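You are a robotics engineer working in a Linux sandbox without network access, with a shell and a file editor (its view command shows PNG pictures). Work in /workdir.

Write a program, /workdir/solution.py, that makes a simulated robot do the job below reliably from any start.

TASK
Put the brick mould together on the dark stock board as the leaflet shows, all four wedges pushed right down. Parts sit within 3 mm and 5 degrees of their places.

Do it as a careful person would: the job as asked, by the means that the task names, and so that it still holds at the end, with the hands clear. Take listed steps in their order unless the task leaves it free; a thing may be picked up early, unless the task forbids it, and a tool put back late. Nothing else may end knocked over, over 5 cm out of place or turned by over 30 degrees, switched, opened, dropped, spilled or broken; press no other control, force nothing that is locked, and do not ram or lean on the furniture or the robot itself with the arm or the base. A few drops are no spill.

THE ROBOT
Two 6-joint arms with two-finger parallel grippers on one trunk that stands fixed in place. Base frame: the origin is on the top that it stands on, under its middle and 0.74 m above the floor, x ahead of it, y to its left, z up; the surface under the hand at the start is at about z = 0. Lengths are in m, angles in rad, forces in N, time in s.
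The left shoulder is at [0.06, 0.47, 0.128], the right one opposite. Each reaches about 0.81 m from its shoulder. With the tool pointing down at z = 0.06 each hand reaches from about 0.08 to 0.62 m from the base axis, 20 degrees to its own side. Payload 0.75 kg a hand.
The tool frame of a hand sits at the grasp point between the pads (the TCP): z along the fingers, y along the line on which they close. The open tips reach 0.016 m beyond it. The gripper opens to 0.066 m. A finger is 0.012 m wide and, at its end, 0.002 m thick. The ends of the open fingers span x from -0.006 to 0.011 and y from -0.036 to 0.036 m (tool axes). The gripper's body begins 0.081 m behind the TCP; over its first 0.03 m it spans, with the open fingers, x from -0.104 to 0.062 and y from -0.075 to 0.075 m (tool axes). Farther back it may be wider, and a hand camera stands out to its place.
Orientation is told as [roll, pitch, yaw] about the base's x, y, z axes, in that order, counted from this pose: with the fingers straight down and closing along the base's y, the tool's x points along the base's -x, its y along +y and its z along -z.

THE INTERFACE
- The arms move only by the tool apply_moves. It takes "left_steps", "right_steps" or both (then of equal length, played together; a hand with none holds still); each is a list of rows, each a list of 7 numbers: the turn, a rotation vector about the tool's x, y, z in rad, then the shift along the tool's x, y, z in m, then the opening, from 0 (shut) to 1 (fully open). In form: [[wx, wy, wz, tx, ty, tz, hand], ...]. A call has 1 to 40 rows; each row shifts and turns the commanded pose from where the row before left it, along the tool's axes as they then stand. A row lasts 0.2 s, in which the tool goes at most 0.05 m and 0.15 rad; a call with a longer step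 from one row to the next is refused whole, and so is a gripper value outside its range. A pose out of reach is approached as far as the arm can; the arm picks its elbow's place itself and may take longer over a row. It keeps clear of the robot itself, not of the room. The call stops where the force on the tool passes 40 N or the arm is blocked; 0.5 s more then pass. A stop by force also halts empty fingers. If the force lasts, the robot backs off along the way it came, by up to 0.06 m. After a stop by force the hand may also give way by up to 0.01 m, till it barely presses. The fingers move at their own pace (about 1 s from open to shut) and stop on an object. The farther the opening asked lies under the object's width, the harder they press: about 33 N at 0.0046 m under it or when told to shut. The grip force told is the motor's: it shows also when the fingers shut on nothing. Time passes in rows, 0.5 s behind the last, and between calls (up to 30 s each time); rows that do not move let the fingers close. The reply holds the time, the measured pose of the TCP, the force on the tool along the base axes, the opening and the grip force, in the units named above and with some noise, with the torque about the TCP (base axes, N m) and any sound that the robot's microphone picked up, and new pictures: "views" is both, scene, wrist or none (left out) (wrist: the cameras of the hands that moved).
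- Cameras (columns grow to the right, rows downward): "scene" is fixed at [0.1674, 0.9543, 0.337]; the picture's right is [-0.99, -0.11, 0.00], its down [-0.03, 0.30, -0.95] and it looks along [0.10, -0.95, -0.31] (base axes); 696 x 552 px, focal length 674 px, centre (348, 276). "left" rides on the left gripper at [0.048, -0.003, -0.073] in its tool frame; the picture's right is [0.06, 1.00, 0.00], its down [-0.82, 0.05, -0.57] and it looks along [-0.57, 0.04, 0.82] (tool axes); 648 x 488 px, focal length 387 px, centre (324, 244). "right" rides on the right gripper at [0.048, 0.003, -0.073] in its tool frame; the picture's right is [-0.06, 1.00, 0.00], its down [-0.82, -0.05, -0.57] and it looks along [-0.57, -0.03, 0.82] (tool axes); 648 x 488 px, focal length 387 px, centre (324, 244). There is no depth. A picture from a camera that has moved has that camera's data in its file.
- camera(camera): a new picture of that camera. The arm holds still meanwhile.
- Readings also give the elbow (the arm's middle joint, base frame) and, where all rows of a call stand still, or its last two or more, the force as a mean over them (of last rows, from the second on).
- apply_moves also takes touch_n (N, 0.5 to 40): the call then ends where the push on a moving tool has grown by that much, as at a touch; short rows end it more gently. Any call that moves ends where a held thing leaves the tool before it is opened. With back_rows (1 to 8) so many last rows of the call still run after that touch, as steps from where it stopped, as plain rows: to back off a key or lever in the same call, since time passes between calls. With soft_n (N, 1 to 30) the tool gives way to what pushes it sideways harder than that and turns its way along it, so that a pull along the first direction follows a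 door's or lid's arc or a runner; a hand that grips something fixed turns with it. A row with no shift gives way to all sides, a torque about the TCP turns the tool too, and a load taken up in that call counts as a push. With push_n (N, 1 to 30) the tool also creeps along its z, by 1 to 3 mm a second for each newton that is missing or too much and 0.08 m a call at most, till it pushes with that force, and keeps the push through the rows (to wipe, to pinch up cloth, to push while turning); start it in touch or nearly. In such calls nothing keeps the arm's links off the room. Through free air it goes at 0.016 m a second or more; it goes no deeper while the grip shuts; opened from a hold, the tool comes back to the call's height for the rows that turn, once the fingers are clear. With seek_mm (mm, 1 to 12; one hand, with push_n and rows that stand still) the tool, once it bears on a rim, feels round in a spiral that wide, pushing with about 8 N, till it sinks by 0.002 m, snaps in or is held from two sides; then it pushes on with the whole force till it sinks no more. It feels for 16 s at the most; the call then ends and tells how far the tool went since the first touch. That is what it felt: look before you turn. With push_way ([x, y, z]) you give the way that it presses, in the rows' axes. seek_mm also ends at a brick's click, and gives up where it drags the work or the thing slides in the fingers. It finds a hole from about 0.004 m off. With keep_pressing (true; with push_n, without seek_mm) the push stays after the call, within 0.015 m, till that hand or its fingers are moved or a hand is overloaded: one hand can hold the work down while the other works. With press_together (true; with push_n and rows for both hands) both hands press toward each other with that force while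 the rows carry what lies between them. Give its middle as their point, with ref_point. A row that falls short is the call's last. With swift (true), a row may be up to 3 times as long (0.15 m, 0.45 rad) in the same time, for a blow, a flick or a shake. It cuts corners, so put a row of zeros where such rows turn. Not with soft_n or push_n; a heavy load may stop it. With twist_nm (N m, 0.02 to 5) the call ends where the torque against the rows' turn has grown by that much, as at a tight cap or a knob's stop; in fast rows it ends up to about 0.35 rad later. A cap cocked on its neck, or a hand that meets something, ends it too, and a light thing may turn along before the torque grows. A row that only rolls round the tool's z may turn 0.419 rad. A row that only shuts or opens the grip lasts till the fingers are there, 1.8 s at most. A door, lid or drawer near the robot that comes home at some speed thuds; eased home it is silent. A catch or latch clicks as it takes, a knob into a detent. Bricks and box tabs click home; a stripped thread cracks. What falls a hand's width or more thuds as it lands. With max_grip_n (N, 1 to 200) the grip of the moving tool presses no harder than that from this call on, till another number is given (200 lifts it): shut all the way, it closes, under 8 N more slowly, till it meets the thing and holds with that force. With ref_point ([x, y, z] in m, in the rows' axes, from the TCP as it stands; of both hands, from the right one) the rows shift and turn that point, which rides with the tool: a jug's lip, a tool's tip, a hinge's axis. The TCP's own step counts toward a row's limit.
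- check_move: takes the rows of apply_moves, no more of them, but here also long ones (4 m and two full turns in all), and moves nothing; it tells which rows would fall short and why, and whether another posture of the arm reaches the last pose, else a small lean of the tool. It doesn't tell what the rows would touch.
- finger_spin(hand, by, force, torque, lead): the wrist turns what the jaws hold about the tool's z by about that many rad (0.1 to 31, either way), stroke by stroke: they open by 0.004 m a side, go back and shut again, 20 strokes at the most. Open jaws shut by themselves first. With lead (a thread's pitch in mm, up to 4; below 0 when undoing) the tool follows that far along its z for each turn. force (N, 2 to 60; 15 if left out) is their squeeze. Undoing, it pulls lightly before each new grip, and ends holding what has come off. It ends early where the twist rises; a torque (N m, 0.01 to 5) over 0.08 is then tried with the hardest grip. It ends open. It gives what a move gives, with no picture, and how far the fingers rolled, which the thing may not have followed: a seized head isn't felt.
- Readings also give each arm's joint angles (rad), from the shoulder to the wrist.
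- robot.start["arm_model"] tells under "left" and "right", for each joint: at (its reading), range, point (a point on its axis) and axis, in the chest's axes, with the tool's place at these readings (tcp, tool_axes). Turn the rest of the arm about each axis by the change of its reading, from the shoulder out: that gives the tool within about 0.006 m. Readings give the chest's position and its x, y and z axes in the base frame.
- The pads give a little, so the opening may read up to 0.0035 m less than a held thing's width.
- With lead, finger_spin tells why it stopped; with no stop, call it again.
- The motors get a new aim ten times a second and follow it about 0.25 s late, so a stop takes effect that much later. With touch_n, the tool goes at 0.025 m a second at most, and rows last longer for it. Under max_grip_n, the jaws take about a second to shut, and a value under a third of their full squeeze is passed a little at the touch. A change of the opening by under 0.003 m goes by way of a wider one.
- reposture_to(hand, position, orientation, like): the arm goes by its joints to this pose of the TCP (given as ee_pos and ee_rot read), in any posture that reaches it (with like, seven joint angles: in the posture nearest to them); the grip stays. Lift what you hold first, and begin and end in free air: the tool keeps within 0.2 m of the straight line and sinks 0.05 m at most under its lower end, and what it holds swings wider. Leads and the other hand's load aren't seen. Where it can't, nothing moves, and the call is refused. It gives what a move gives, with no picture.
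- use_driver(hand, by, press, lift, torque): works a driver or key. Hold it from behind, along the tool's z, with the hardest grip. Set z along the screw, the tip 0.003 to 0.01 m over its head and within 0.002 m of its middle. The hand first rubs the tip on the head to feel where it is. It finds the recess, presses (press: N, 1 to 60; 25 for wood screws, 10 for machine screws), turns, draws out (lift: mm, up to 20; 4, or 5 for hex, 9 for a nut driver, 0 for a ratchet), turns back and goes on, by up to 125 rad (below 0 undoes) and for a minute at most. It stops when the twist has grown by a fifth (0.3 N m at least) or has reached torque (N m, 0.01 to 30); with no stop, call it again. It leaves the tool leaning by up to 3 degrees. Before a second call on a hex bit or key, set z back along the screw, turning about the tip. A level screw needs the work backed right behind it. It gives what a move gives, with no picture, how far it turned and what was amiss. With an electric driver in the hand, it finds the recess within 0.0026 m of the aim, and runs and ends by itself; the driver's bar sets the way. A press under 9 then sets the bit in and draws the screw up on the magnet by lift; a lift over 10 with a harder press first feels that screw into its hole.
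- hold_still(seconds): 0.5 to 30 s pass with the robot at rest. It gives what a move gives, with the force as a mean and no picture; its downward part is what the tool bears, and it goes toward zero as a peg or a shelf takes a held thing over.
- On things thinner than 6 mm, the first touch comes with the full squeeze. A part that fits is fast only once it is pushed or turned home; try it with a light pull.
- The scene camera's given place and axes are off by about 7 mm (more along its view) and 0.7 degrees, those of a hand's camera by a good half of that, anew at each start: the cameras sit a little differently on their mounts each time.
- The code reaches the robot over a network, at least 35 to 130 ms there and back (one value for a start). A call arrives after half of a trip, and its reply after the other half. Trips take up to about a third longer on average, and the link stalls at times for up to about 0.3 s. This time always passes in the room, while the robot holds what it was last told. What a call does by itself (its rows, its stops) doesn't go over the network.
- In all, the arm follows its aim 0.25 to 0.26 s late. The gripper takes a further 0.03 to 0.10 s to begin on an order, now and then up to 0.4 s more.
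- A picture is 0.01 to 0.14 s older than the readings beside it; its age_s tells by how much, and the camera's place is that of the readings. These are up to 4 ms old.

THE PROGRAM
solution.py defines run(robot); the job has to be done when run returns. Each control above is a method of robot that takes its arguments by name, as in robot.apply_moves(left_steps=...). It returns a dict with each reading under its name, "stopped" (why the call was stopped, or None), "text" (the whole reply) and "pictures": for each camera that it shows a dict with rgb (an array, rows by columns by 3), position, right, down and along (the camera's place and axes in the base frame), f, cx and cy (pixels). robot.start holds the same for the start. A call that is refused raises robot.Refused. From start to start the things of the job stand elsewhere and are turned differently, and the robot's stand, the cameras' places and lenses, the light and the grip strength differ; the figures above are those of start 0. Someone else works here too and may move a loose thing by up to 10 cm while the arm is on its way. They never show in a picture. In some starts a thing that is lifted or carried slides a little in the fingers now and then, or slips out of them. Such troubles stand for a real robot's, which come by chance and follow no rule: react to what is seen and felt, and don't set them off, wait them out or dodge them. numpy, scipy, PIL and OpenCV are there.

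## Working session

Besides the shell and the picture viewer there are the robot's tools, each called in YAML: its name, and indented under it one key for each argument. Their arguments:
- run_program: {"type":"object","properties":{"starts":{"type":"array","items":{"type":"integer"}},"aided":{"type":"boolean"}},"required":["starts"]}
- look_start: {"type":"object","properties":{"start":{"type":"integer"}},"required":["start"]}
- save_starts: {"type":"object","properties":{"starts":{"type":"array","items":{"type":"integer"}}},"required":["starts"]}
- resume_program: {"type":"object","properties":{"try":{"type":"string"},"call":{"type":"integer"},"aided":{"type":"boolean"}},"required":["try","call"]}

Start 0 reads:
t: 0.0
left_ee_pos: [0.3514, 0.0469, 0.2253]
left_ee_rot: [0.01, 0.007, 0.0]
left_ft_force: [0.0, -0.8, 1.1]
left_moment: [0.04, 0.01, 0.02]
left_finger_gap: 0.066
left_grip_force: 0.0
left_joint angles: [0.967, 0.674, 0.0, 0.56, 0.0, 1.922, 0.967]
left_elbow: [0.1921, 0.2781, 0.3259]
right_ee_pos: [0.3353, -0.2507, 0.2809]
right_ee_rot: [-0.007, 0.007, 0.002]
right_ft_force: [-0.4, 0.0, 0.1]
right_moment: [0.01, -0.02, 0.0]
right_finger_gap: 0.066
right_grip_force: 0.0
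right_joint angles: [0.672, -0.003, 0.0, 1.398, 0.0, 1.758, 0.67]
right_elbow: [0.106, -0.4332, 0.4281]
chest position: [0.0, -0.0001, 0.1281]
chest axes: [[1.0, 0.0004, 0.0], [-0.0004, 1.0, 0.0], [0.0, 0.0, 1.0]]
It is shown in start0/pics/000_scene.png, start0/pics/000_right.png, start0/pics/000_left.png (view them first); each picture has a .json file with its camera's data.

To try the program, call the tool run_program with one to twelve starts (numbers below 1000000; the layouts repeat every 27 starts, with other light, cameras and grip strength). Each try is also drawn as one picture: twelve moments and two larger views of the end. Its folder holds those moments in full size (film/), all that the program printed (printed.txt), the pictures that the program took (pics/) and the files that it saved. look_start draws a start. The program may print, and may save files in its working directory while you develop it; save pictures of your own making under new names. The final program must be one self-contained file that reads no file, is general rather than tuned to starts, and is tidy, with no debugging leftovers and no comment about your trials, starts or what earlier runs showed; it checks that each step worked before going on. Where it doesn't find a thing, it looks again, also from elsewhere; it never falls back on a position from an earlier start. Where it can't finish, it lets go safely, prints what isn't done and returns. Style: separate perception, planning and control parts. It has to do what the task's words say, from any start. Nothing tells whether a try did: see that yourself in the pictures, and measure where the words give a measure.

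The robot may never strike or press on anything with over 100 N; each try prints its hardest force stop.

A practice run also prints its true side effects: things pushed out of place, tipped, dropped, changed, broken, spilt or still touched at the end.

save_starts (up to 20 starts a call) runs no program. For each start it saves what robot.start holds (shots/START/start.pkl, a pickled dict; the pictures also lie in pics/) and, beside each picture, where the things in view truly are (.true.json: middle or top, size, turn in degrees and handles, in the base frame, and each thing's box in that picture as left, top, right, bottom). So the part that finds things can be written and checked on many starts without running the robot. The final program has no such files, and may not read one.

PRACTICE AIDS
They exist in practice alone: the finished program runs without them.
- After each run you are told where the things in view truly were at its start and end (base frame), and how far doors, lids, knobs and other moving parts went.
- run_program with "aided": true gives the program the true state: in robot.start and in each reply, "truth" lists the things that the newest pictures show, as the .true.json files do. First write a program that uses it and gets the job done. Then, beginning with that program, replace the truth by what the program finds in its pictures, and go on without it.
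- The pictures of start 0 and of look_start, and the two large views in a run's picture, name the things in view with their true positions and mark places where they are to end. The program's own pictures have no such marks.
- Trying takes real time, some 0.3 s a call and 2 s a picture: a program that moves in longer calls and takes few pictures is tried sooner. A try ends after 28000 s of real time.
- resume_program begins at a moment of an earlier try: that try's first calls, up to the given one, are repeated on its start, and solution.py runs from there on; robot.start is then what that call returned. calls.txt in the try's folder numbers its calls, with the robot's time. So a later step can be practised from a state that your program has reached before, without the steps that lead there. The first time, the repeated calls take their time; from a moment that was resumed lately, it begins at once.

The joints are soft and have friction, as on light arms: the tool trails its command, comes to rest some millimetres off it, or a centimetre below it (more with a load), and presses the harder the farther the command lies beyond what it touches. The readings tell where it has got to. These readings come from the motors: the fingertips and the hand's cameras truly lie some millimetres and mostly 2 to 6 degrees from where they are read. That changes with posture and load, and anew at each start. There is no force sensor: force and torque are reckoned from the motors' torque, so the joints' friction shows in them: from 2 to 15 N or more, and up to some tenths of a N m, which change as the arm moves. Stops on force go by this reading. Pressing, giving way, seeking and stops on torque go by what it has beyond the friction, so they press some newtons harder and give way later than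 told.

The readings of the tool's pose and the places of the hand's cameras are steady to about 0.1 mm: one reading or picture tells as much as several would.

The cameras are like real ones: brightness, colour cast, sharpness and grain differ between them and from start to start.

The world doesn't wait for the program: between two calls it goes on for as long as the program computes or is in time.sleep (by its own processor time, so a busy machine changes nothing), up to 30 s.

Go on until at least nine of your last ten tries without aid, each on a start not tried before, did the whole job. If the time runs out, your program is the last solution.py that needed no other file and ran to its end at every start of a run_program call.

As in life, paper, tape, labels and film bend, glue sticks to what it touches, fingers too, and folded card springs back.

```bash
cd /workdir; ls -laR . | head -50; cat start0/pics/*.json; nproc; free -g; python3 -c "import cv2, scipy, numpy; print(cv2.__version__, scipy.__version__, numpy.__version__)"
```

```text
.:
total 16
drwxr-xr-x  4 agent agent 4096 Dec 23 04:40 .
drwxr-xr-x 22 root  root  4096 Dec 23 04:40 ..
drwxr-xr-x  2 agent agent 4096 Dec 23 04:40 pics
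drwxr-xr-x  3 agent agent 4096 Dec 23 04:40 start0

./pics:
total 8
drwxr-xr-x 2 agent agent 4096 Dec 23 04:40 .
drwxr-xr-x 4 agent agent 4096 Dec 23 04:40 ..

./start0:
total 12
drwxr-xr-x 3 agent agent 4096 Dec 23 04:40 .
drwxr-xr-x 4 agent agent 4096 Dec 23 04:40 ..
drwxr-xr-x 2 agent agent 4096 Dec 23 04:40 pics

./start0/pics:
total 1240
drwxr-xr-x 2 agent agent   4096 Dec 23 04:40 .
drwxr-xr-x 3 agent agent   4096 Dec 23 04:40 ..
-rw-r--r-- 1 agent agent    195 Jan  1  1970 000_left.json
-rw-r--r-- 1 agent agent 367068 Jan  1  1970 000_left.png
-rw-r--r-- 1 agent agent    199 Jan  1  1970 000_right.json
-rw-r--r-- 1 agent agent 331008 Jan  1  1970 000_right.png
-rw-r--r-- 1 agent agent    197 Jan  1  1970 000_scene.json
-rw-r--r-- 1 agent agent 545350 Jan  1  1970 000_scene.png
{"position": [0.3055, 0.0428, 0.2993], "right": [-0.0615, 0.998, 0.011], "down": [0.8207, 0.0443, 0.5696], "along": [0.568, 0.0441, -0.8219], "f": 386.9, "cx": 324.0, "cy": 244.0, "age_s": 0.032}{"position": [0.2884, -0.2478, 0.3538], "right": [0.0576, 0.9983, -0.008], "down": [0.8209, -0.0428, 0.5694], "along": [0.5681, -0.0394, -0.8221], "f": 386.9, "cx": 324.0, "cy": 244.0, "age_s": 0.03}{"position": [0.1674, 0.9543, 0.337], "right": [-0.9943, -0.1062, 0.0], "down": [-0.0325, 0.3045, -0.952], "along": [0.1011, -0.9466, -0.3062], "f": 673.6, "cx": 348.0, "cy": 276.0, "age_s": 0.031}2
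               total        used        free      shared  buff/cache   available
Mem:               3           0           3           0           0           3
Swap:              0           0           0
4.12.0 1.16.1 2.3.5
```

View /workdir/start0/pics/000_scene.png

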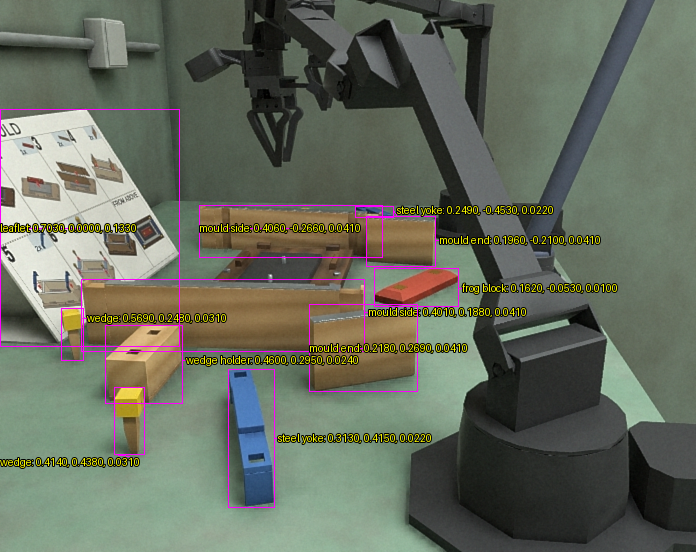

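View /workdir/start0/pics/000_right.png

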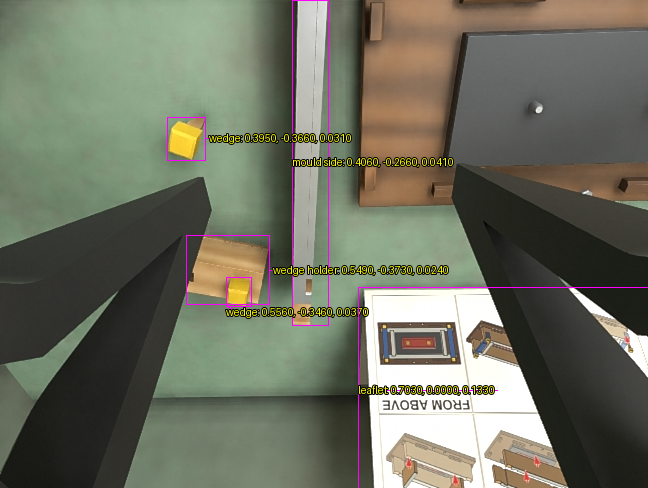

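View /workdir/start0/pics/000_left.png

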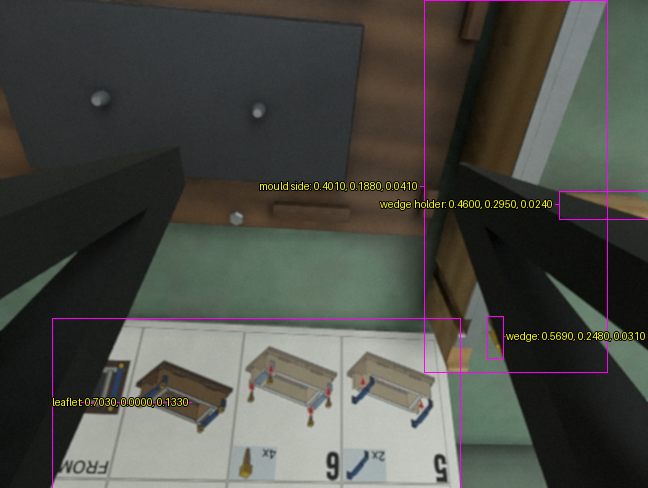

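save_starts:
  starts: [0,1,2,3,4,5,6,7,8,9,10,11,12,13]

```text
shots/0: start.pkl, pics/000_scene.true.json, pics/000_right.true.json, pics/000_left.true.json
shots/1: start.pkl, pics/000_scene.true.json, pics/000_right.true.json, pics/000_left.true.json
shots/2: start.pkl, pics/000_scene.true.json, pics/000_right.true.json, pics/000_left.true.json
shots/3: start.pkl, pics/000_scene.true.json, pics/000_right.true.json, pics/000_left.true.json
shots/4: start.pkl, pics/000_scene.true.json, pics/000_right.true.json, pics/000_left.true.json
shots/5: start.pkl, pics/000_scene.true.json, pics/000_right.true.json, pics/000_left.true.json
shots/6: start.pkl, pics/000_scene.true.json, pics/000_right.true.json, pics/000_left.true.json
shots/7: start.pkl, pics/000_scene.true.json, pics/000_right.true.json, pics/000_left.true.json
shots/8: start.pkl, pics/000_scene.true.json, pics/000_right.true.json, pics/000_left.true.json
shots/9: start.pkl, pics/000_scene.true.json, pics/000_right.true.json, pics/000_left.true.json
shots/10: start.pkl, pics/000_scene.true.json, pics/000_right.true.json, pics/000_left.true.json
shots/11: start.pkl, pics/000_scene.true.json, pics/000_right.true.json, pics/000_left.true.json
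shots/12: start.pkl, pics/000_scene.true.json, pics/000_right.true.json, pics/000_left.true.json
shots/13: start.pkl, pics/000_scene.true.json, pics/000_right.true.json, pics/000_left.true.json
```

look_start:
  start: 1

```text
t: 0.0
left_ee_pos: [0.356, 0.22, 0.2272]
left_ee_rot: [0.007, 0.007, 0.0]
left_ft_force: [-0.2, 0.6, -0.6]
left_moment: [0.01, 0.02, 0.03]
left_finger_gap: 0.0659
left_grip_force: 0.2
left_joint angles: [0.702, 0.101, 0.0, 1.449, 0.0, 1.602, 0.702]
left_elbow: [0.128, 0.412, 0.42]
right_ee_pos: [0.3265, -0.1369, 0.2693]
right_ee_rot: [-0.009, 0.007, 0.0]
right_ft_force: [-0.6, -0.3, 0.6]
right_moment: [0.01, 0.03, 0.01]
right_finger_gap: 0.0659
right_grip_force: 0.0
right_joint angles: [0.895, 0.267, 0.0, 1.079, 0.0, 1.808, 0.895]
right_elbow: [0.1459, -0.363, 0.4021]
chest position: [0.0001, -0.0003, 0.1282]
chest axes: [[1.0, 0.0004, 0.0], [-0.0004, 1.0, 0.0], [0.0, 0.0, 1.0]]
pictures: runs/002_start1/pics/000_scene.png, runs/002_start1/pics/000_right.png, runs/002_start1/pics/000_left.png
```

```bash
cd /workdir; ls -R shots/0 runs; for f in shots/0/pics/*.true.json; do echo $f; python3 -c "
import json,sys
d=json.load(open('$f'))
print(type(d))
for x in (d if isinstance(d,list) else d.items()): print(x)
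"; done; python3 -c "
import pickle
d=pickle.load(open('shots/0/start.pkl','rb'))
for k,v in d.items():
    if k=='pictures':
        for kk,vv in v.items(): print(kk,{a:(b if a!='rgb' else b.shape) for a,b in vv.items()})
    else: print(k,repr(v))
"
```

```text
runs:
002_start1

runs/002_start1:
pics

runs/002_start1/pics:
000_left.json
000_left.png
000_right.json
000_right.png
000_scene.json
000_scene.png

shots/0:
pics
start.pkl

shots/0/pics:
000_left.json
000_left.png
000_left.true.json
000_right.json
000_right.png
000_right.true.json
000_scene.json
000_scene.png
000_scene.true.json
shots/0/pics/000_left.true.json
<class 'dict'>
('time_s', 0.0)
('things', [{'name': 'frog block', 'centre': [0.162, -0.053, 0.01], 'size': [0.16, 0.052, 0.02], 'yaw': -122.0, 'tilt': 0, 'foot_top_z': [0.0, 0.02]}, {'name': 'mould side', 'centre': [0.401, 0.188, 0.041], 'size': [0.35, 0.018, 0.082], 'yaw': 2.0, 'tilt': 0, 'foot_top_z': [0.0, 0.082], 'box': [424, 0, 607, 372]}, {'name': 'mould end', 'centre': [0.218, 0.269, 0.041], 'size': [0.016, 0.12, 0.082], 'yaw': -64.0, 'tilt': 0, 'foot_top_z': [0.0, 0.082]}, {'name': 'steel yoke', 'centre': [0.313, 0.415, 0.022], 'size': [0.023, 0.183, 0.043], 'yaw': 20.0, 'tilt': 0, 'foot_top_z': [0.0, 0.043]}, {'name': 'wedge', 'centre': [0.414, 0.438, 0.031], 'size': [0.02, 0.02, 0.062], 'yaw': -81.0, 'tilt': 0, 'foot_top_z': [0.0, 0.062]}, {'name': 'wedge', 'centre': [0.569, 0.248, 0.031], 'size': [0.02, 0.02, 0.062], 'yaw': -145.0, 'tilt': 0, 'foot_top_z': [0.0, 0.062], 'box': [487, 316, 503, 358]}, {'name': 'mould side', 'centre': [0.406, -0.266, 0.041], 'size': [0.35, 0.018, 0.082], 'yaw': 175.0, 'tilt': 0, 'foot_top_z': [0.0, 0.082]}, {'name': 'mould end', 'centre': [0.196, -0.21, 0.041], 'size': [0.016, 0.12, 0.082], 'yaw': -97.0, 'tilt':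 0, 'foot_top_z': [0.0, 0.082]}, {'name': 'steel yoke', 'centre': [0.249, -0.453, 0.022], 'size': [0.023, 0.183, 0.043], 'yaw': -148.0, 'tilt': 0, 'foot_top_z': [0.0, 0.043]}, {'name': 'wedge', 'centre': [0.556, -0.346, 0.037], 'size': [0.02, 0.02, 0.062], 'yaw': -105.0, 'tilt': 0, 'foot_top_z': [0.006, 0.068]}, {'name': 'wedge', 'centre': [0.395, -0.366, 0.031], 'size': [0.02, 0.02, 0.062], 'yaw': -114.0, 'tilt': 0, 'foot_top_z': [0.0, 0.062]}, {'name': 'wedge holder', 'centre': [0.46, 0.295, 0.024], 'size': [0.099, 0.044, 0.048], 'yaw': -90.0, 'tilt': 0, 'foot_top_z': [0.0, 0.048], 'box': [559, 191, 648, 219]}, {'name': 'wedge holder', 'centre': [0.549, -0.373, 0.024], 'size': [0.099, 0.044, 0.048], 'yaw': -105.0, 'tilt': 0, 'foot_top_z': [0.0, 0.048]}, {'name': 'leaflet', 'centre': [0.703, 0.0, 0.133], 'size': [0.42, 0.193, 0.265], 'yaw': -91.0, 'tilt': 0, 'foot_top_z': [0.0, 0.265], 'box': [52, 318, 460, 488]}])
shots/0/pics/000_right.true.json
<class 'dict'>
('time_s', 0.0)
('things', [{'name': 'frog block', 'centre': [0.162, -0.053, 0.01], 'size': [0.16, 0.052, 0.02], 'yaw': -122.0, 'tilt': 0, 'foot_top_z': [0.0, 0.02]}, {'name': 'mould side', 'centre': [0.401, 0.188, 0.041], 'size': [0.35, 0.018, 0.082], 'yaw': 2.0, 'tilt': 0, 'foot_top_z': [0.0, 0.082]}, {'name': 'mould end', 'centre': [0.218, 0.269, 0.041], 'size': [0.016, 0.12, 0.082], 'yaw': -64.0, 'tilt': 0, 'foot_top_z': [0.0, 0.082]}, {'name': 'steel yoke', 'centre': [0.313, 0.415, 0.022], 'size': [0.023, 0.183, 0.043], 'yaw': 20.0, 'tilt': 0, 'foot_top_z': [0.0, 0.043]}, {'name': 'wedge', 'centre': [0.414, 0.438, 0.031], 'size': [0.02, 0.02, 0.062], 'yaw': -81.0, 'tilt': 0, 'foot_top_z': [0.0, 0.062]}, {'name': 'wedge', 'centre': [0.569, 0.248, 0.031], 'size': [0.02, 0.02, 0.062], 'yaw': -145.0, 'tilt': 0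, 'foot_top_z': [0.0, 0.062]}, {'name': 'mould side', 'centre': [0.406, -0.266, 0.041], 'size': [0.35, 0.018, 0.082], 'yaw': 175.0, 'tilt': 0, 'foot_top_z': [0.0, 0.082], 'box': [292, 0, 328, 325]}, {'name': 'mould end', 'centre': [0.196, -0.21, 0.041], 'size': [0.016, 0.12, 0.082], 'yaw': -97.0, 'tilt': 0, 'foot_top_z': [0.0, 0.082]}, {'name': 'steel yoke', 'centre': [0.249, -0.453, 0.022], 'size': [0.023, 0.183, 0.043], 'yaw': -148.0, 'tilt': 0, 'foot_top_z': [0.0, 0.043]}, {'name': 'wedge', 'centre': [0.556, -0.346, 0.037], 'size': [0.02, 0.02, 0.062], 'yaw': -105.0, 'tilt': 0, 'foot_top_z': [0.006, 0.068], 'box': [226, 277, 251, 306]}, {'name': 'wedge', 'centre': [0.395, -0.366, 0.031], 'size': [0.02, 0.02, 0.062], 'yaw': -114.0, 'tilt': 0, 'foot_top_z': [0.0, 0.062], 'box': [167, 117, 205, 160]}, {'name': 'wedge holder', 'centre': [0.46, 0.295, 0.024], 'size': [0.099, 0.044, 0.048], 'yaw': -90.0, 'tilt': 0, 'foot_top_z': [0.0, 0.048]}, {'name': 'wedge holder', 'centre': [0.549, -0.373, 0.024], 'size': [0.099, 0.044, 0.048], 'yaw': -105.0, 'tilt': 0, 'foot_top_z': [0.0, 0.048], 'box': [186, 235, 269, 304]}, {'name': 'leaflet', 'centre': [0.703, 0.0, 0.133], 'size': [0.42, 0.193, 0.265], 'yaw': -91.0, 'tilt': 0, 'foot_top_z': [0.0, 0.265], 'box': [358, 287, 648, 488]}])
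shots/0/pics/000_scene.true.json
<class 'dict'>
('time_s', 0.0)
('things', [{'name': 'frog block', 'centre': [0.162, -0.053, 0.01], 'size': [0.16, 0.052, 0.02], 'yaw': -122.0, 'tilt': 0, 'foot_top_z': [0.0, 0.02], 'box': [374, 268, 458, 306]}, {'name': 'mould side', 'centre': [0.401, 0.188, 0.041], 'size': [0.35, 0.018, 0.082], 'yaw': 2.0, 'tilt': 0, 'foot_top_z': [0.0, 0.082], 'box': [81, 279, 364, 351]}, {'name': 'mould end', 'centre': [0.218, 0.269, 0.041], 'size': [0.016, 0.12, 0.082], 'yaw': -64.0, 'tilt': 0, 'foot_top_z': [0.0, 0.082], 'box': [309, 304, 417, 391]}, {'name': 'steel yoke', 'centre': [0.313, 0.415, 0.022], 'size': [0.023, 0.183, 0.043], 'yaw': 20.0, 'tilt': 0, 'foot_top_z': [0.0, 0.043], 'box': [228, 369, 274, 507]}, {'name': 'wedge', 'centre': [0.414, 0.438, 0.031], 'size': [0.02, 0.02, 0.062], 'yaw': -81.0, 'tilt': 0, 'foot_top_z': [0.0, 0.062], 'box': [114, 387, 144, 454]}, {'name': 'wedge', 'centre': [0.569, 0.248, 0.031], 'size': [0.02, 0.02, 0.062], 'yaw': -145.0, 'tilt': 0, 'foot_top_z': [0.0, 0.062], 'box': [61, 308, 83, 360]}, {'name': 'mould side', 'centre': [0.406, -0.266, 0.041], 'size': [0.35, 0.018, 0.082], 'yaw': 175.0, 'tilt': 0, 'foot_top_z': [0.0, 0.082], 'box': [199, 205, 382, 257]}, {'name': 'mould end', 'centre': [0.196, -0.21, 0.041], 'size': [0.016, 0.12, 0.082], 'yaw': -97.0, 'tilt': 0, 'foot_top_z': [0.0, 0.082], 'box': [366, 216, 435, 266]}, {'name': 'steel yoke', 'centre': [0.249, -0.453, 0.022], 'size': [0.023, 0.183, 0.043], 'yaw': -148.0, 'tilt': 0, 'foot_top_z': [0.0, 0.043], 'box': [355, 206, 393, 217]}, {'name': 'wedge', 'centre': [0.556, -0.346, 0.037], 'size': [0.02, 0.02, 0.062], 'yaw': -105.0, 'tilt': 0, 'foot_top_z': [0.006, 0.068]}, {'name': 'wedge', 'centre': [0.395, -0.366, 0.031], 'size': [0.02, 0.02, 0.062],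 'yaw': -114.0, 'tilt': 0, 'foot_top_z': [0.0, 0.062]}, {'name': 'wedge holder', 'centre': [0.46, 0.295, 0.024], 'size': [0.099, 0.044, 0.048], 'yaw': -90.0, 'tilt': 0, 'foot_top_z': [0.0, 0.048], 'box': [105, 325, 182, 403]}, {'name': 'wedge holder', 'centre': [0.549, -0.373, 0.024], 'size': [0.099, 0.044, 0.048], 'yaw': -105.0, 'tilt': 0, 'foot_top_z': [0.0, 0.048]}, {'name': 'leaflet', 'centre': [0.703, 0.0, 0.133], 'size': [0.42, 0.193, 0.265], 'yaw': -91.0, 'tilt': 0, 'foot_top_z': [0.0, 0.265], 'box': [0, 109, 179, 346]}])
stopped None
text 't: 0.0\nleft_ee_pos: [0.3514, 0.0469, 0.2253]\nleft_ee_rot: [0.01, 0.007, 0.0]\nleft_ft_force: [0.0, -0.8, 1.1]\nleft_moment: [0.04, 0.01, 0.02]\nleft_finger_gap: 0.066\nleft_grip_force: 0.0\nleft_joint angles: [0.967, 0.674, 0.0, 0.56, 0.0, 1.922, 0.967]\nleft_elbow: [0.1921, 0.2781, 0.3259]\nright_ee_pos: [0.3353, -0.2507, 0.2809]\nright_ee_rot: [-0.007, 0.007, 0.002]\nright_ft_force: [-0.4, 0.0, 0.1]\nright_moment: [0.01, -0.02, 0.0]\nright_finger_gap: 0.066\nright_grip_force: 0.0\nright_joint angles: [0.672, -0.003, 0.0, 1.398, 0.0, 1.758, 0.67]\nright_elbow: [0.106, -0.4332, 0.4281]\nchest position: [0.0, -0.0001, 0.1281]\nchest axes: [[1.0, 0.0004, 0.0], [-0.0004, 1.0, 0.0], [0.0, 0.0, 1.0]]'
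t 0.0
left_ee_pos [0.3514, 0.0469, 0.2253]
left_ee_rot [0.01, 0.007, 0.0]
left_ft_force [0.0, -0.8, 1.1]
left_moment [0.04, 0.01, 0.02]
left_finger_gap 0.066
left_grip_force 0.0
left_joint angles [0.967, 0.674, 0.0, 0.56, 0.0, 1.922, 0.967]
left_elbow [0.1921, 0.2781, 0.3259]
right_ee_pos [0.3353, -0.2507, 0.2809]
right_ee_rot [-0.007, 0.007, 0.002]
right_ft_force [-0.4, 0.0, 0.1]
right_moment [0.01, -0.02, 0.0]
right_finger_gap 0.066
right_grip_force 0.0
right_joint angles [0.672, -0.003, 0.0, 1.398, 0.0, 1.758, 0.67]
right_elbow [0.106, -0.4332, 0.4281]
chest position [0.0, -0.0001, 0.1281]
chest axes [[1.0, 0.0004, 0.0], [-0.0004, 1.0, 0.0], [0.0, 0.0, 1.0]]
scene {'position': array([0.1674, 0.9543, 0.337 ]), 'right': array([-0.9943, -0.1062,  0.    ]), 'down': array([-0.0325,  0.3045, -0.952 ]), 'along': array([ 0.1011, -0.9466, -0.3062]), 'f': 673.6, 'cx': 348.0, 'cy': 276.0, 'age_s': 0.031, 'rgb': (552, 696, 3)}
right {'position': array([ 0.2884, -0.2478,  0.3538]), 'right': array([ 0.0576,  0.9983, -0.008 ]), 'down': array([ 0.8209, -0.0428,  0.5694]), 'along': array([ 0.5681, -0.0394, -0.8221]), 'f': 386.9, 'cx': 324.0, 'cy': 244.0, 'age_s': 0.03, 'rgb': (488, 648, 3)}
left {'position': array([0.3055, 0.0428, 0.2993]), 'right': array([-0.0615,  0.998 ,  0.011 ]), 'down': array([0.8207, 0.0443, 0.5696]), 'along': array([ 0.568 ,  0.0441, -0.8219]), 'f': 386.9, 'cx': 324.0, 'cy': 244.0, 'age_s': 0.032, 'rgb': (488, 648, 3)}
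arm_model {'left': {'at': [0.96779, 0.67282, 0.0, 0.56008, 0.00035, 1.92248, 0.96744], 'range': [[-3.05433, 3.05433], [-1.81514, 1.22173], [0.0, 0.0], [0.03491, 3.10669], [-3.05433, 3.05433], [-1.8326, 2.19911], [-3.05433, 3.05433]], 'point': [[0.06, 0.47, -0.048], [0.06, 0.47, 0.0], [0.06, 0.47, 0.0], [0.1924, 0.2777, 0.1975], [0.2995, 0.1222, 0.2638], [0.353, 0.0445, 0.297], [0.3521, 0.0457, 0.1922]], 'axis': [[0.0, 0.0, -1.0], [0.8236, 0.5671, 0.0], [0.0, 0.0, 0.0], [0.8236, 0.5671, 0.0], [-0.5351, 0.7771, -0.3314], [0.8237, 0.5671, -0.0003], [0.0081, -0.0113, 0.9999]], 'slides': [False, False, False, False, False, False, False], 'tcp': [0.3514, 0.0468, 0.0972], 'tool_axes': [[-1.0, -0.0003, 0.0073], [-0.0003, 0.9999, 0.0113], [-0.0073, 0.0113, -0.9999]]}, 'right': {'at': [0.67265, -0.00332, 0.0, 1.39818, -0.00035, 1.7572, 0.6709], 'range': [[-3.05433, 3.05433], [-1.81514, 1.22173], [0.0, 0.0], [0.03491, 3.10669], [-3.05433, 3.05433], [-1.8326, 2.19911], [-3.05433, 3.05433]], 'point': [[0.06, -0.47, -0.048], [0.06, -0.47, 0.0], [0.06, -0.47, 0.0], [0.1058, -0.4335, 0.3002], [0.2598, -0.3108, 0.3352], [0.3368, -0.2495, 0.3527], [0.336, -0.2502, 0.248]], 'axis': [[0.0, 0.0, 1.0], [-0.623, 0.7822, 0.0], [0.0, 0.0, 0.0], [-0.623, 0.7822, 0.0], [0.7701, 0.6134, 0.175], [-0.623, 0.7822, -0.0003], [-0.0081, -0.0068, -0.9999]], 'slides': [False, False, False, False, False, False, False], 'tcp': [0.3353, -0.2509, 0.153], 'tool_axes': [[-1.0, -0.0009, 0.0073], [-0.001, 1.0, -0.0068], [-0.0073, -0.0068, -1.0]]}}
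```

View /workdir/runs/002_start1/pics/000_scene.png

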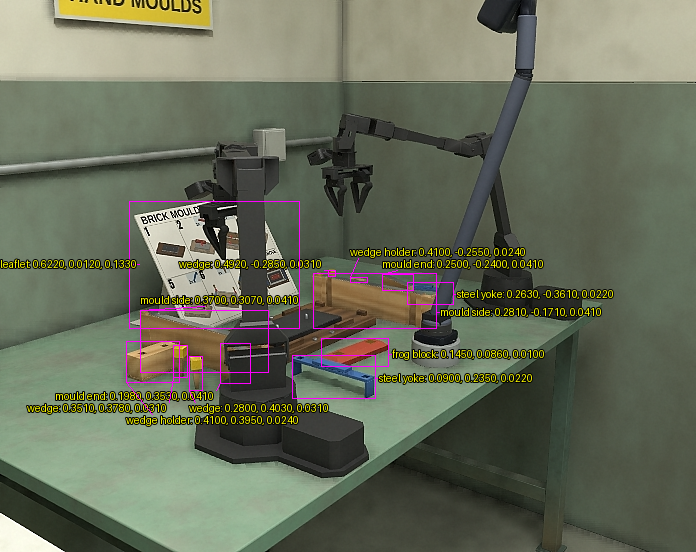

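save_starts:
  starts: [14,15,16,17,18,19,20,21,22,23,24,25,26]

```text
shots/14: start.pkl, pics/000_scene.true.json, pics/000_right.true.json, pics/000_left.true.json
shots/15: start.pkl, pics/000_scene.true.json, pics/000_right.true.json, pics/000_left.true.json
shots/16: start.pkl, pics/000_scene.true.json, pics/000_right.true.json, pics/000_left.true.json
shots/17: start.pkl, pics/000_scene.true.json, pics/000_right.true.json, pics/000_left.true.json
shots/18: start.pkl, pics/000_scene.true.json, pics/000_right.true.json, pics/000_left.true.json
shots/19: start.pkl, pics/000_scene.true.json, pics/000_right.true.json, pics/000_left.true.json
shots/20: start.pkl, pics/000_scene.true.json, pics/000_right.true.json, pics/000_left.true.json
shots/21: start.pkl, pics/000_scene.true.json, pics/000_right.true.json, pics/000_left.true.json
shots/22: start.pkl, pics/000_scene.true.json, pics/000_right.true.json, pics/000_left.true.json
shots/23: start.pkl, pics/000_scene.true.json, pics/000_right.true.json, pics/000_left.true.json
shots/24: start.pkl, pics/000_scene.true.json, pics/000_right.true.json, pics/000_left.true.json
shots/25: start.pkl, pics/000_scene.true.json, pics/000_right.true.json, pics/000_left.true.json
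shots/26: start.pkl, pics/000_scene.true.json, pics/000_right.true.json, pics/000_left.true.json
```

```bash
cd /workdir; mkdir -p tools out; cat > tools/montage0.py <<'E'
import pickle, numpy as np, cv2, json
for g in range(3):
    ims=[]
    for s in range(g*9,g*9+9):
        d=pickle.load(open(f'shots/{s}/start.pkl','rb'))
        im=d['pictures']['scene']['rgb'][:,:,::-1].copy()
        cv2.putText(im,str(s),(10,30),0,1,(0,0,255),2)
        ims.append(cv2.resize(im,(696,552)))
    M=np.vstack([np.hstack(ims[i*3:i*3+3]) for i in range(3)])
    cv2.imwrite(f'out/scene{g}.png',M)
for s in range(27):
    d=pickle.load(open(f'shots/{s}/start.pkl','rb'))
    p=d['pictures']
    print(s,p['scene']['position'],p['scene']['along'],p['scene']['f'],p['scene']['rgb'].shape,p['left']['f'],p['right']['f'],p['left']['rgb'].shape,d['left_ee_pos'],d['right_ee_pos'],d['chest position'],d['arm_model']['left']['point'][0],d['arm_model']['right']['point'][0])
E
python3 tools/montage0.py
cat > tools/layouts.py <<'E'
import json, numpy as np, cv2
col={'frog block':(0,0,255),'mould side':(60,140,200),'mould end':(0,200,200),'steel yoke':(255,100,0),'wedge':(0,255,255),'wedge holder':(120,180,220),'leaflet':(255,255,255)}
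ims=[]
for s in range(27):
    T={}
    th=[]
    for c in ['scene','left','right']:
        for t in json.load(open(f'shots/{s}/pics/000_{c}.true.json'))['things']:
            k=(t['name'],tuple(t['centre']))
            if k not in T: T[k]=t
    im=np.zeros((300,400,3),np.uint8)+40
    def px(x,y): return (int(200-y*330),int(280-x*330))
    for t in T.values():
        a=np.radians(t['yaw']); R=np.array([[np.cos(a),-np.sin(a)],[np.sin(a),np.cos(a)]])
        pts=[px(*(np.array(t['centre'][:2])+R@(np.array(t['size'][:2])/2*q))) for q in [(1,1),(1,-1),(-1,-1),(-1,1)]]
        cv2.polylines(im,[np.array(pts)],True,col.get(t['name'],(255,0,255)),1,cv2.LINE_AA)
        if t['name'] not in col: print(s,t)
        if t['tilt']: print(s,t)
    cv2.circle(im,px(.06,.47),8,(200,200,200)); cv2.circle(im,px(.06,-.47),8,(200,200,200))
    cv2.putText(im,f'{s} n={len(T)}',(5,20),0,.6,(255,255,255),1)
    cv2.rectangle(im,(0,0),(399,299),(100,100,100))
    ims.append(im)
ims+= [np.zeros_like(ims[0])]*3
cv2.imwrite('out/layouts.png',np.vstack([np.hstack(ims[i*5:i*5+5]) for i in range(6)]))
E
python3 tools/layouts.py
```

```text
0 [0.1674 0.9543 0.337 ] [ 0.1011 -0.9466 -0.3062] 673.6 (552, 696, 3) 386.9 386.9 (488, 648, 3) [0.3514, 0.0469, 0.2253] [0.3353, -0.2507, 0.2809] [0.0, -0.0001, 0.1281] [0.06, 0.47, -0.048] [0.06, -0.47, -0.048]
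1 [-0.7246  1.3063  0.556 ] [ 0.5866 -0.7683 -0.256 ] 758.3 (552, 696, 3) 386.9 386.9 (488, 648, 3) [0.356, 0.22, 0.2272] [0.3265, -0.1369, 0.2693] [0.0001, -0.0003, 0.1282] [0.06, 0.47, -0.048] [0.06, -0.47, -0.048]
2 [-0.3878  0.6159  0.4383] [ 0.6667 -0.6767 -0.3123] 623.3 (552, 696, 3) 386.9 386.9 (488, 648, 3) [0.3504, 0.0536, 0.2246] [0.3625, -0.3037, 0.271] [0.0001, -0.0, 0.128] [0.06, 0.47, -0.048] [0.06, -0.47, -0.048]
3 [0.074  0.9576 0.5384] [ 0.2432 -0.841  -0.4834] 570.2 (552, 696, 3) 386.9 386.9 (488, 648, 3) [0.3538, 0.2229, 0.2272] [0.2757, -0.0903, 0.2773] [0.0002, 0.0001, 0.1281] [0.06, 0.47, -0.048] [0.06, -0.47, -0.048]
4 [-0.0291  0.0244  1.5129] [ 0.2298  0.0098 -0.9732] 734.1 (552, 696, 3) 386.9 386.9 (488, 648, 3) [0.321, 0.1499, 0.2268] [0.3962, -0.4705, 0.2242] [-0.0, -0.0, 0.128] [0.06, 0.47, -0.048] [0.06, -0.47, -0.048]
5 [2.0000e-04 2.5860e-01 1.1149e+00] [ 0.1924 -0.2155 -0.9574] 565.3 (552, 696, 3) 386.9 386.9 (488, 648, 3) [0.3526, 0.036, 0.2248] [0.2926, -0.2008, 0.308] [-0.0, -0.0001, 0.1279] [0.06, 0.47, -0.048] [0.06, -0.47, -0.048]
6 [ 0.0926 -0.0924  1.0908] [ 0.1143  0.1053 -0.9879] 565.3 (552, 696, 3) 386.9 386.9 (488, 648, 3) [0.3285, 0.134, 0.2743] [0.3109, -0.1694, 0.2526] [-0.0001, 0.0, 0.1281] [0.06, 0.47, -0.048] [0.06, -0.47, -0.048]
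7 [-0.3861  1.4222  0.893 ] [ 0.3678 -0.8314 -0.4166] 758.3 (552, 696, 3) 386.9 386.9 (488, 648, 3) [0.3957, 0.471, 0.2048] [0.3954, -0.4698, 0.204] [0.0, 0.0001, 0.128] [0.06, 0.47, -0.048] [0.06, -0.47, -0.048]
8 [0.1588 0.2847 1.0687] [ 0.0847 -0.2074 -0.9746] 562.4 (552, 696, 3) 386.9 386.9 (488, 648, 3) [0.3513, 0.0497, 0.2245] [0.3117, -0.168, 0.2901] [-0.0001, -0.0, 0.1279] [0.06, 0.47, -0.048] [0.06, -0.47, -0.048]
9 [-0.3065  1.1124  0.6141] [ 0.4269 -0.8282 -0.3631] 758.3 (552, 696, 3) 386.9 386.9 (488, 648, 3) [0.2888, 0.0257, 0.2251] [0.3514, -0.2276, 0.2273] [-0.0002, -0.0001, 0.1282] [0.06, 0.47, -0.048] [0.06, -0.47, -0.048]
10 [0.1012 0.9017 0.4289] [ 0.1999 -0.907  -0.3707] 584.7 (552, 696, 3) 386.9 386.9 (488, 648, 3) [0.324, 0.1446, 0.2752] [0.3147, -0.164, 0.2595] [-0.0001, 0.0001, 0.128] [0.06, 0.47, -0.048] [0.06, -0.47, -0.048]
11 [-0.1705  0.9124  0.4258] [ 0.4307 -0.8218 -0.373 ] 618.0 (552, 696, 3) 386.9 386.9 (488, 648, 3) [0.3725, 0.271, 0.2267] [0.3466, -0.074, 0.2256] [0.0001, 0.0, 0.1279] [0.06, 0.47, -0.048] [0.06, -0.47, -0.048]
12 [0.0541 0.9153 0.3452] [ 0.271  -0.916  -0.2958] 758.3 (552, 696, 3) 386.9 386.9 (488, 648, 3) [0.323, 0.1453, 0.2264] [0.3274, -0.1357, 0.2258] [-0.0001, 0.0, 0.1278] [0.06, 0.47, -0.048] [0.06, -0.47, -0.048]
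13 [-0.9588  1.8014  0.8689] [ 0.5719 -0.7553 -0.32  ] 758.3 (552, 696, 3) 386.9 386.9 (488, 648, 3) [0.316, 0.1604, 0.2271] [0.3261, -0.1375, 0.2669] [-0.0, 0.0002, 0.128] [0.06, 0.47, -0.048] [0.06, -0.47, -0.048]
14 [-0.0061 -0.0202  1.2477] [ 0.2344 -0.0164 -0.972 ] 650.1 (552, 696, 3) 386.9 386.9 (488, 648, 3) [0.3429, 0.0905, 0.2261] [0.3806, -0.28, 0.2273] [-0.0001, -0.0001, 0.128] [0.06, 0.47, -0.048] [0.06, -0.47, -0.048]
15 [-0.3314  0.6034  0.4892] [ 0.6203 -0.6659 -0.4144] 723.2 (552, 696, 3) 386.9 386.9 (488, 648, 3) [0.3318, 0.125, 0.2726] [0.314, -0.1653, 0.2728] [-0.0001, 0.0003, 0.1281] [0.06, 0.47, -0.048] [0.06, -0.47, -0.048]
16 [-0.0931  0.1673  1.5084] [ 0.2441 -0.1744 -0.9539] 758.3 (552, 696, 3) 386.9 386.9 (488, 648, 3) [0.3956, 0.4695, 0.2046] [0.3145, -0.2764, 0.3284] [-0.0, 0.0001, 0.1281] [0.06, 0.47, -0.048] [0.06, -0.47, -0.048]
17 [-1.064   2.2912  1.2311] [ 0.4592 -0.8054 -0.3748] 758.3 (552, 696, 3) 386.9 386.9 (488, 648, 3) [0.2891, 0.0238, 0.2248] [0.3055, -0.1795, 0.2757] [0.0001, -0.0, 0.128] [0.06, 0.47, -0.048] [0.06, -0.47, -0.048]
18 [ 0.0926 -0.0684  1.1947] [ 0.1102 -0.0366 -0.9932] 589.4 (552, 696, 3) 386.9 386.9 (488, 648, 3) [0.29, 0.0107, 0.2252] [0.3953, -0.313, 0.2274] [0.0, -0.0002, 0.1279] [0.06, 0.47, -0.048] [0.06, -0.47, -0.048]
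19 [ 0.0322 -0.191   1.138 ] [ 0.1972  0.2021 -0.9593] 533.5 (552, 696, 3) 386.9 386.9 (488, 648, 3) [0.3307, 0.1275, 0.2264] [0.3155, -0.1614, 0.2533] [0.0, -0.0002, 0.1282] [0.06, 0.47, -0.048] [0.06, -0.47, -0.048]
20 [-0.0306  0.1019  1.1272] [ 0.2723 -0.0473 -0.961 ] 622.5 (552, 696, 3) 386.9 386.9 (488, 648, 3) [0.3637, 0.2065, 0.2263] [0.3407, -0.0971, 0.2253] [0.0, -0.0001, 0.1279] [0.06, 0.47, -0.048] [0.06, -0.47, -0.048]
21 [-0.3975  0.6746  0.5416] [ 0.6736 -0.6439 -0.363 ] 547.7 (552, 696, 3) 386.9 386.9 (488, 648, 3) [0.3958, 0.4699, 0.2047] [0.3957, -0.4705, 0.2044] [0.0001, 0.0001, 0.1279] [0.06, 0.47, -0.048] [0.06, -0.47, -0.048]
22 [-0.1983  1.6522  0.7422] [ 0.2505 -0.8953 -0.3684] 758.3 (552, 696, 3) 386.9 386.9 (488, 648, 3) [0.3616, 0.2108, 0.2267] [0.3959, -0.4696, 0.2213] [0.0001, 0.0001, 0.128] [0.06, 0.47, -0.048] [0.06, -0.47, -0.048]
23 [0.1285 1.0388 0.3727] [ 0.1545 -0.9349 -0.3195] 597.8 (552, 696, 3) 386.9 386.9 (488, 648, 3) [0.3163, 0.1595, 0.2558] [0.3301, -0.1286, 0.2559] [-0.0, 0.0, 0.1281] [0.06, 0.47, -0.048] [0.06, -0.47, -0.048]
24 [-0.359   1.2465  0.5456] [ 0.4973 -0.8061 -0.3208] 758.3 (552, 696, 3) 386.9 386.9 (488, 648, 3) [0.3299, 0.1296, 0.2257] [0.3293, -0.1301, 0.2261] [-0.0, 0.0, 0.128] [0.06, 0.47, -0.048] [0.06, -0.47, -0.048]
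25 [-0.3978 -0.7123  0.491 ] [ 0.685   0.6416 -0.3453] 620.2 (552, 696, 3) 386.9 386.9 (488, 648, 3) [0.3383, 0.1063, 0.2266] [0.3152, -0.1614, 0.2487] [-0.0, -0.0002, 0.1279] [0.06, 0.47, -0.048] [0.06, -0.47, -0.048]
26 [ 0.1016 -0.1405  1.1538] [ 0.1157  0.0774 -0.9903] 513.6 (552, 696, 3) 386.9 386.9 (488, 648, 3) [0.3518, 0.0448, 0.2248] [0.3037, -0.2879, 0.3121] [0.0, 0.0001, 0.128] [0.06, 0.47, -0.048] [0.06, -0.47, -0.048]
2 {'name': 'wedge', 'centre': [0.325, 0.261, 0.036], 'size': [0.02, 0.02, 0.062], 'yaw': -3.0, 'tilt': 8, 'foot_top_z': [0.004, 0.068], 'box': [143, 354, 164, 401]}
10 {'name': 'steel yoke', 'centre': [0.345, 0.229, 0.022], 'size': [0.023, 0.183, 0.043], 'yaw': -61.0, 'tilt': 3, 'foot_top_z': [0.0, 0.044], 'box': [262, 336, 350, 357]}
14 {'name': 'wedge', 'centre': [0.449, 0.353, 0.036], 'size': [0.02, 0.02, 0.062], 'yaw': 158.0, 'tilt': 7, 'foot_top_z': [0.004, 0.068], 'box': [120, 193, 137, 208]}
16 {'name': 'steel yoke', 'centre': [0.466, -0.254, 0.022], 'size': [0.023, 0.183, 0.043], 'yaw': -32.0, 'tilt': 2, 'foot_top_z': [0.0, 0.045], 'box': [306, 160, 392, 181]}
20 {'name': 'wedge', 'centre': [0.322, -0.337, 0.008], 'size': [0.02, 0.02, 0.062], 'yaw': 20.0, 'tilt': 81, 'foot_top_z': [-0.007, 0.023], 'box': [532, 204, 556, 236]}
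24 {'name': 'wedge', 'centre': [0.448, 0.328, 0.036], 'size': [0.02, 0.02, 0.062], 'yaw': 9.0, 'tilt': 9, 'foot_top_z': [0.003, 0.068], 'box': [228, 314, 245, 350]}
```

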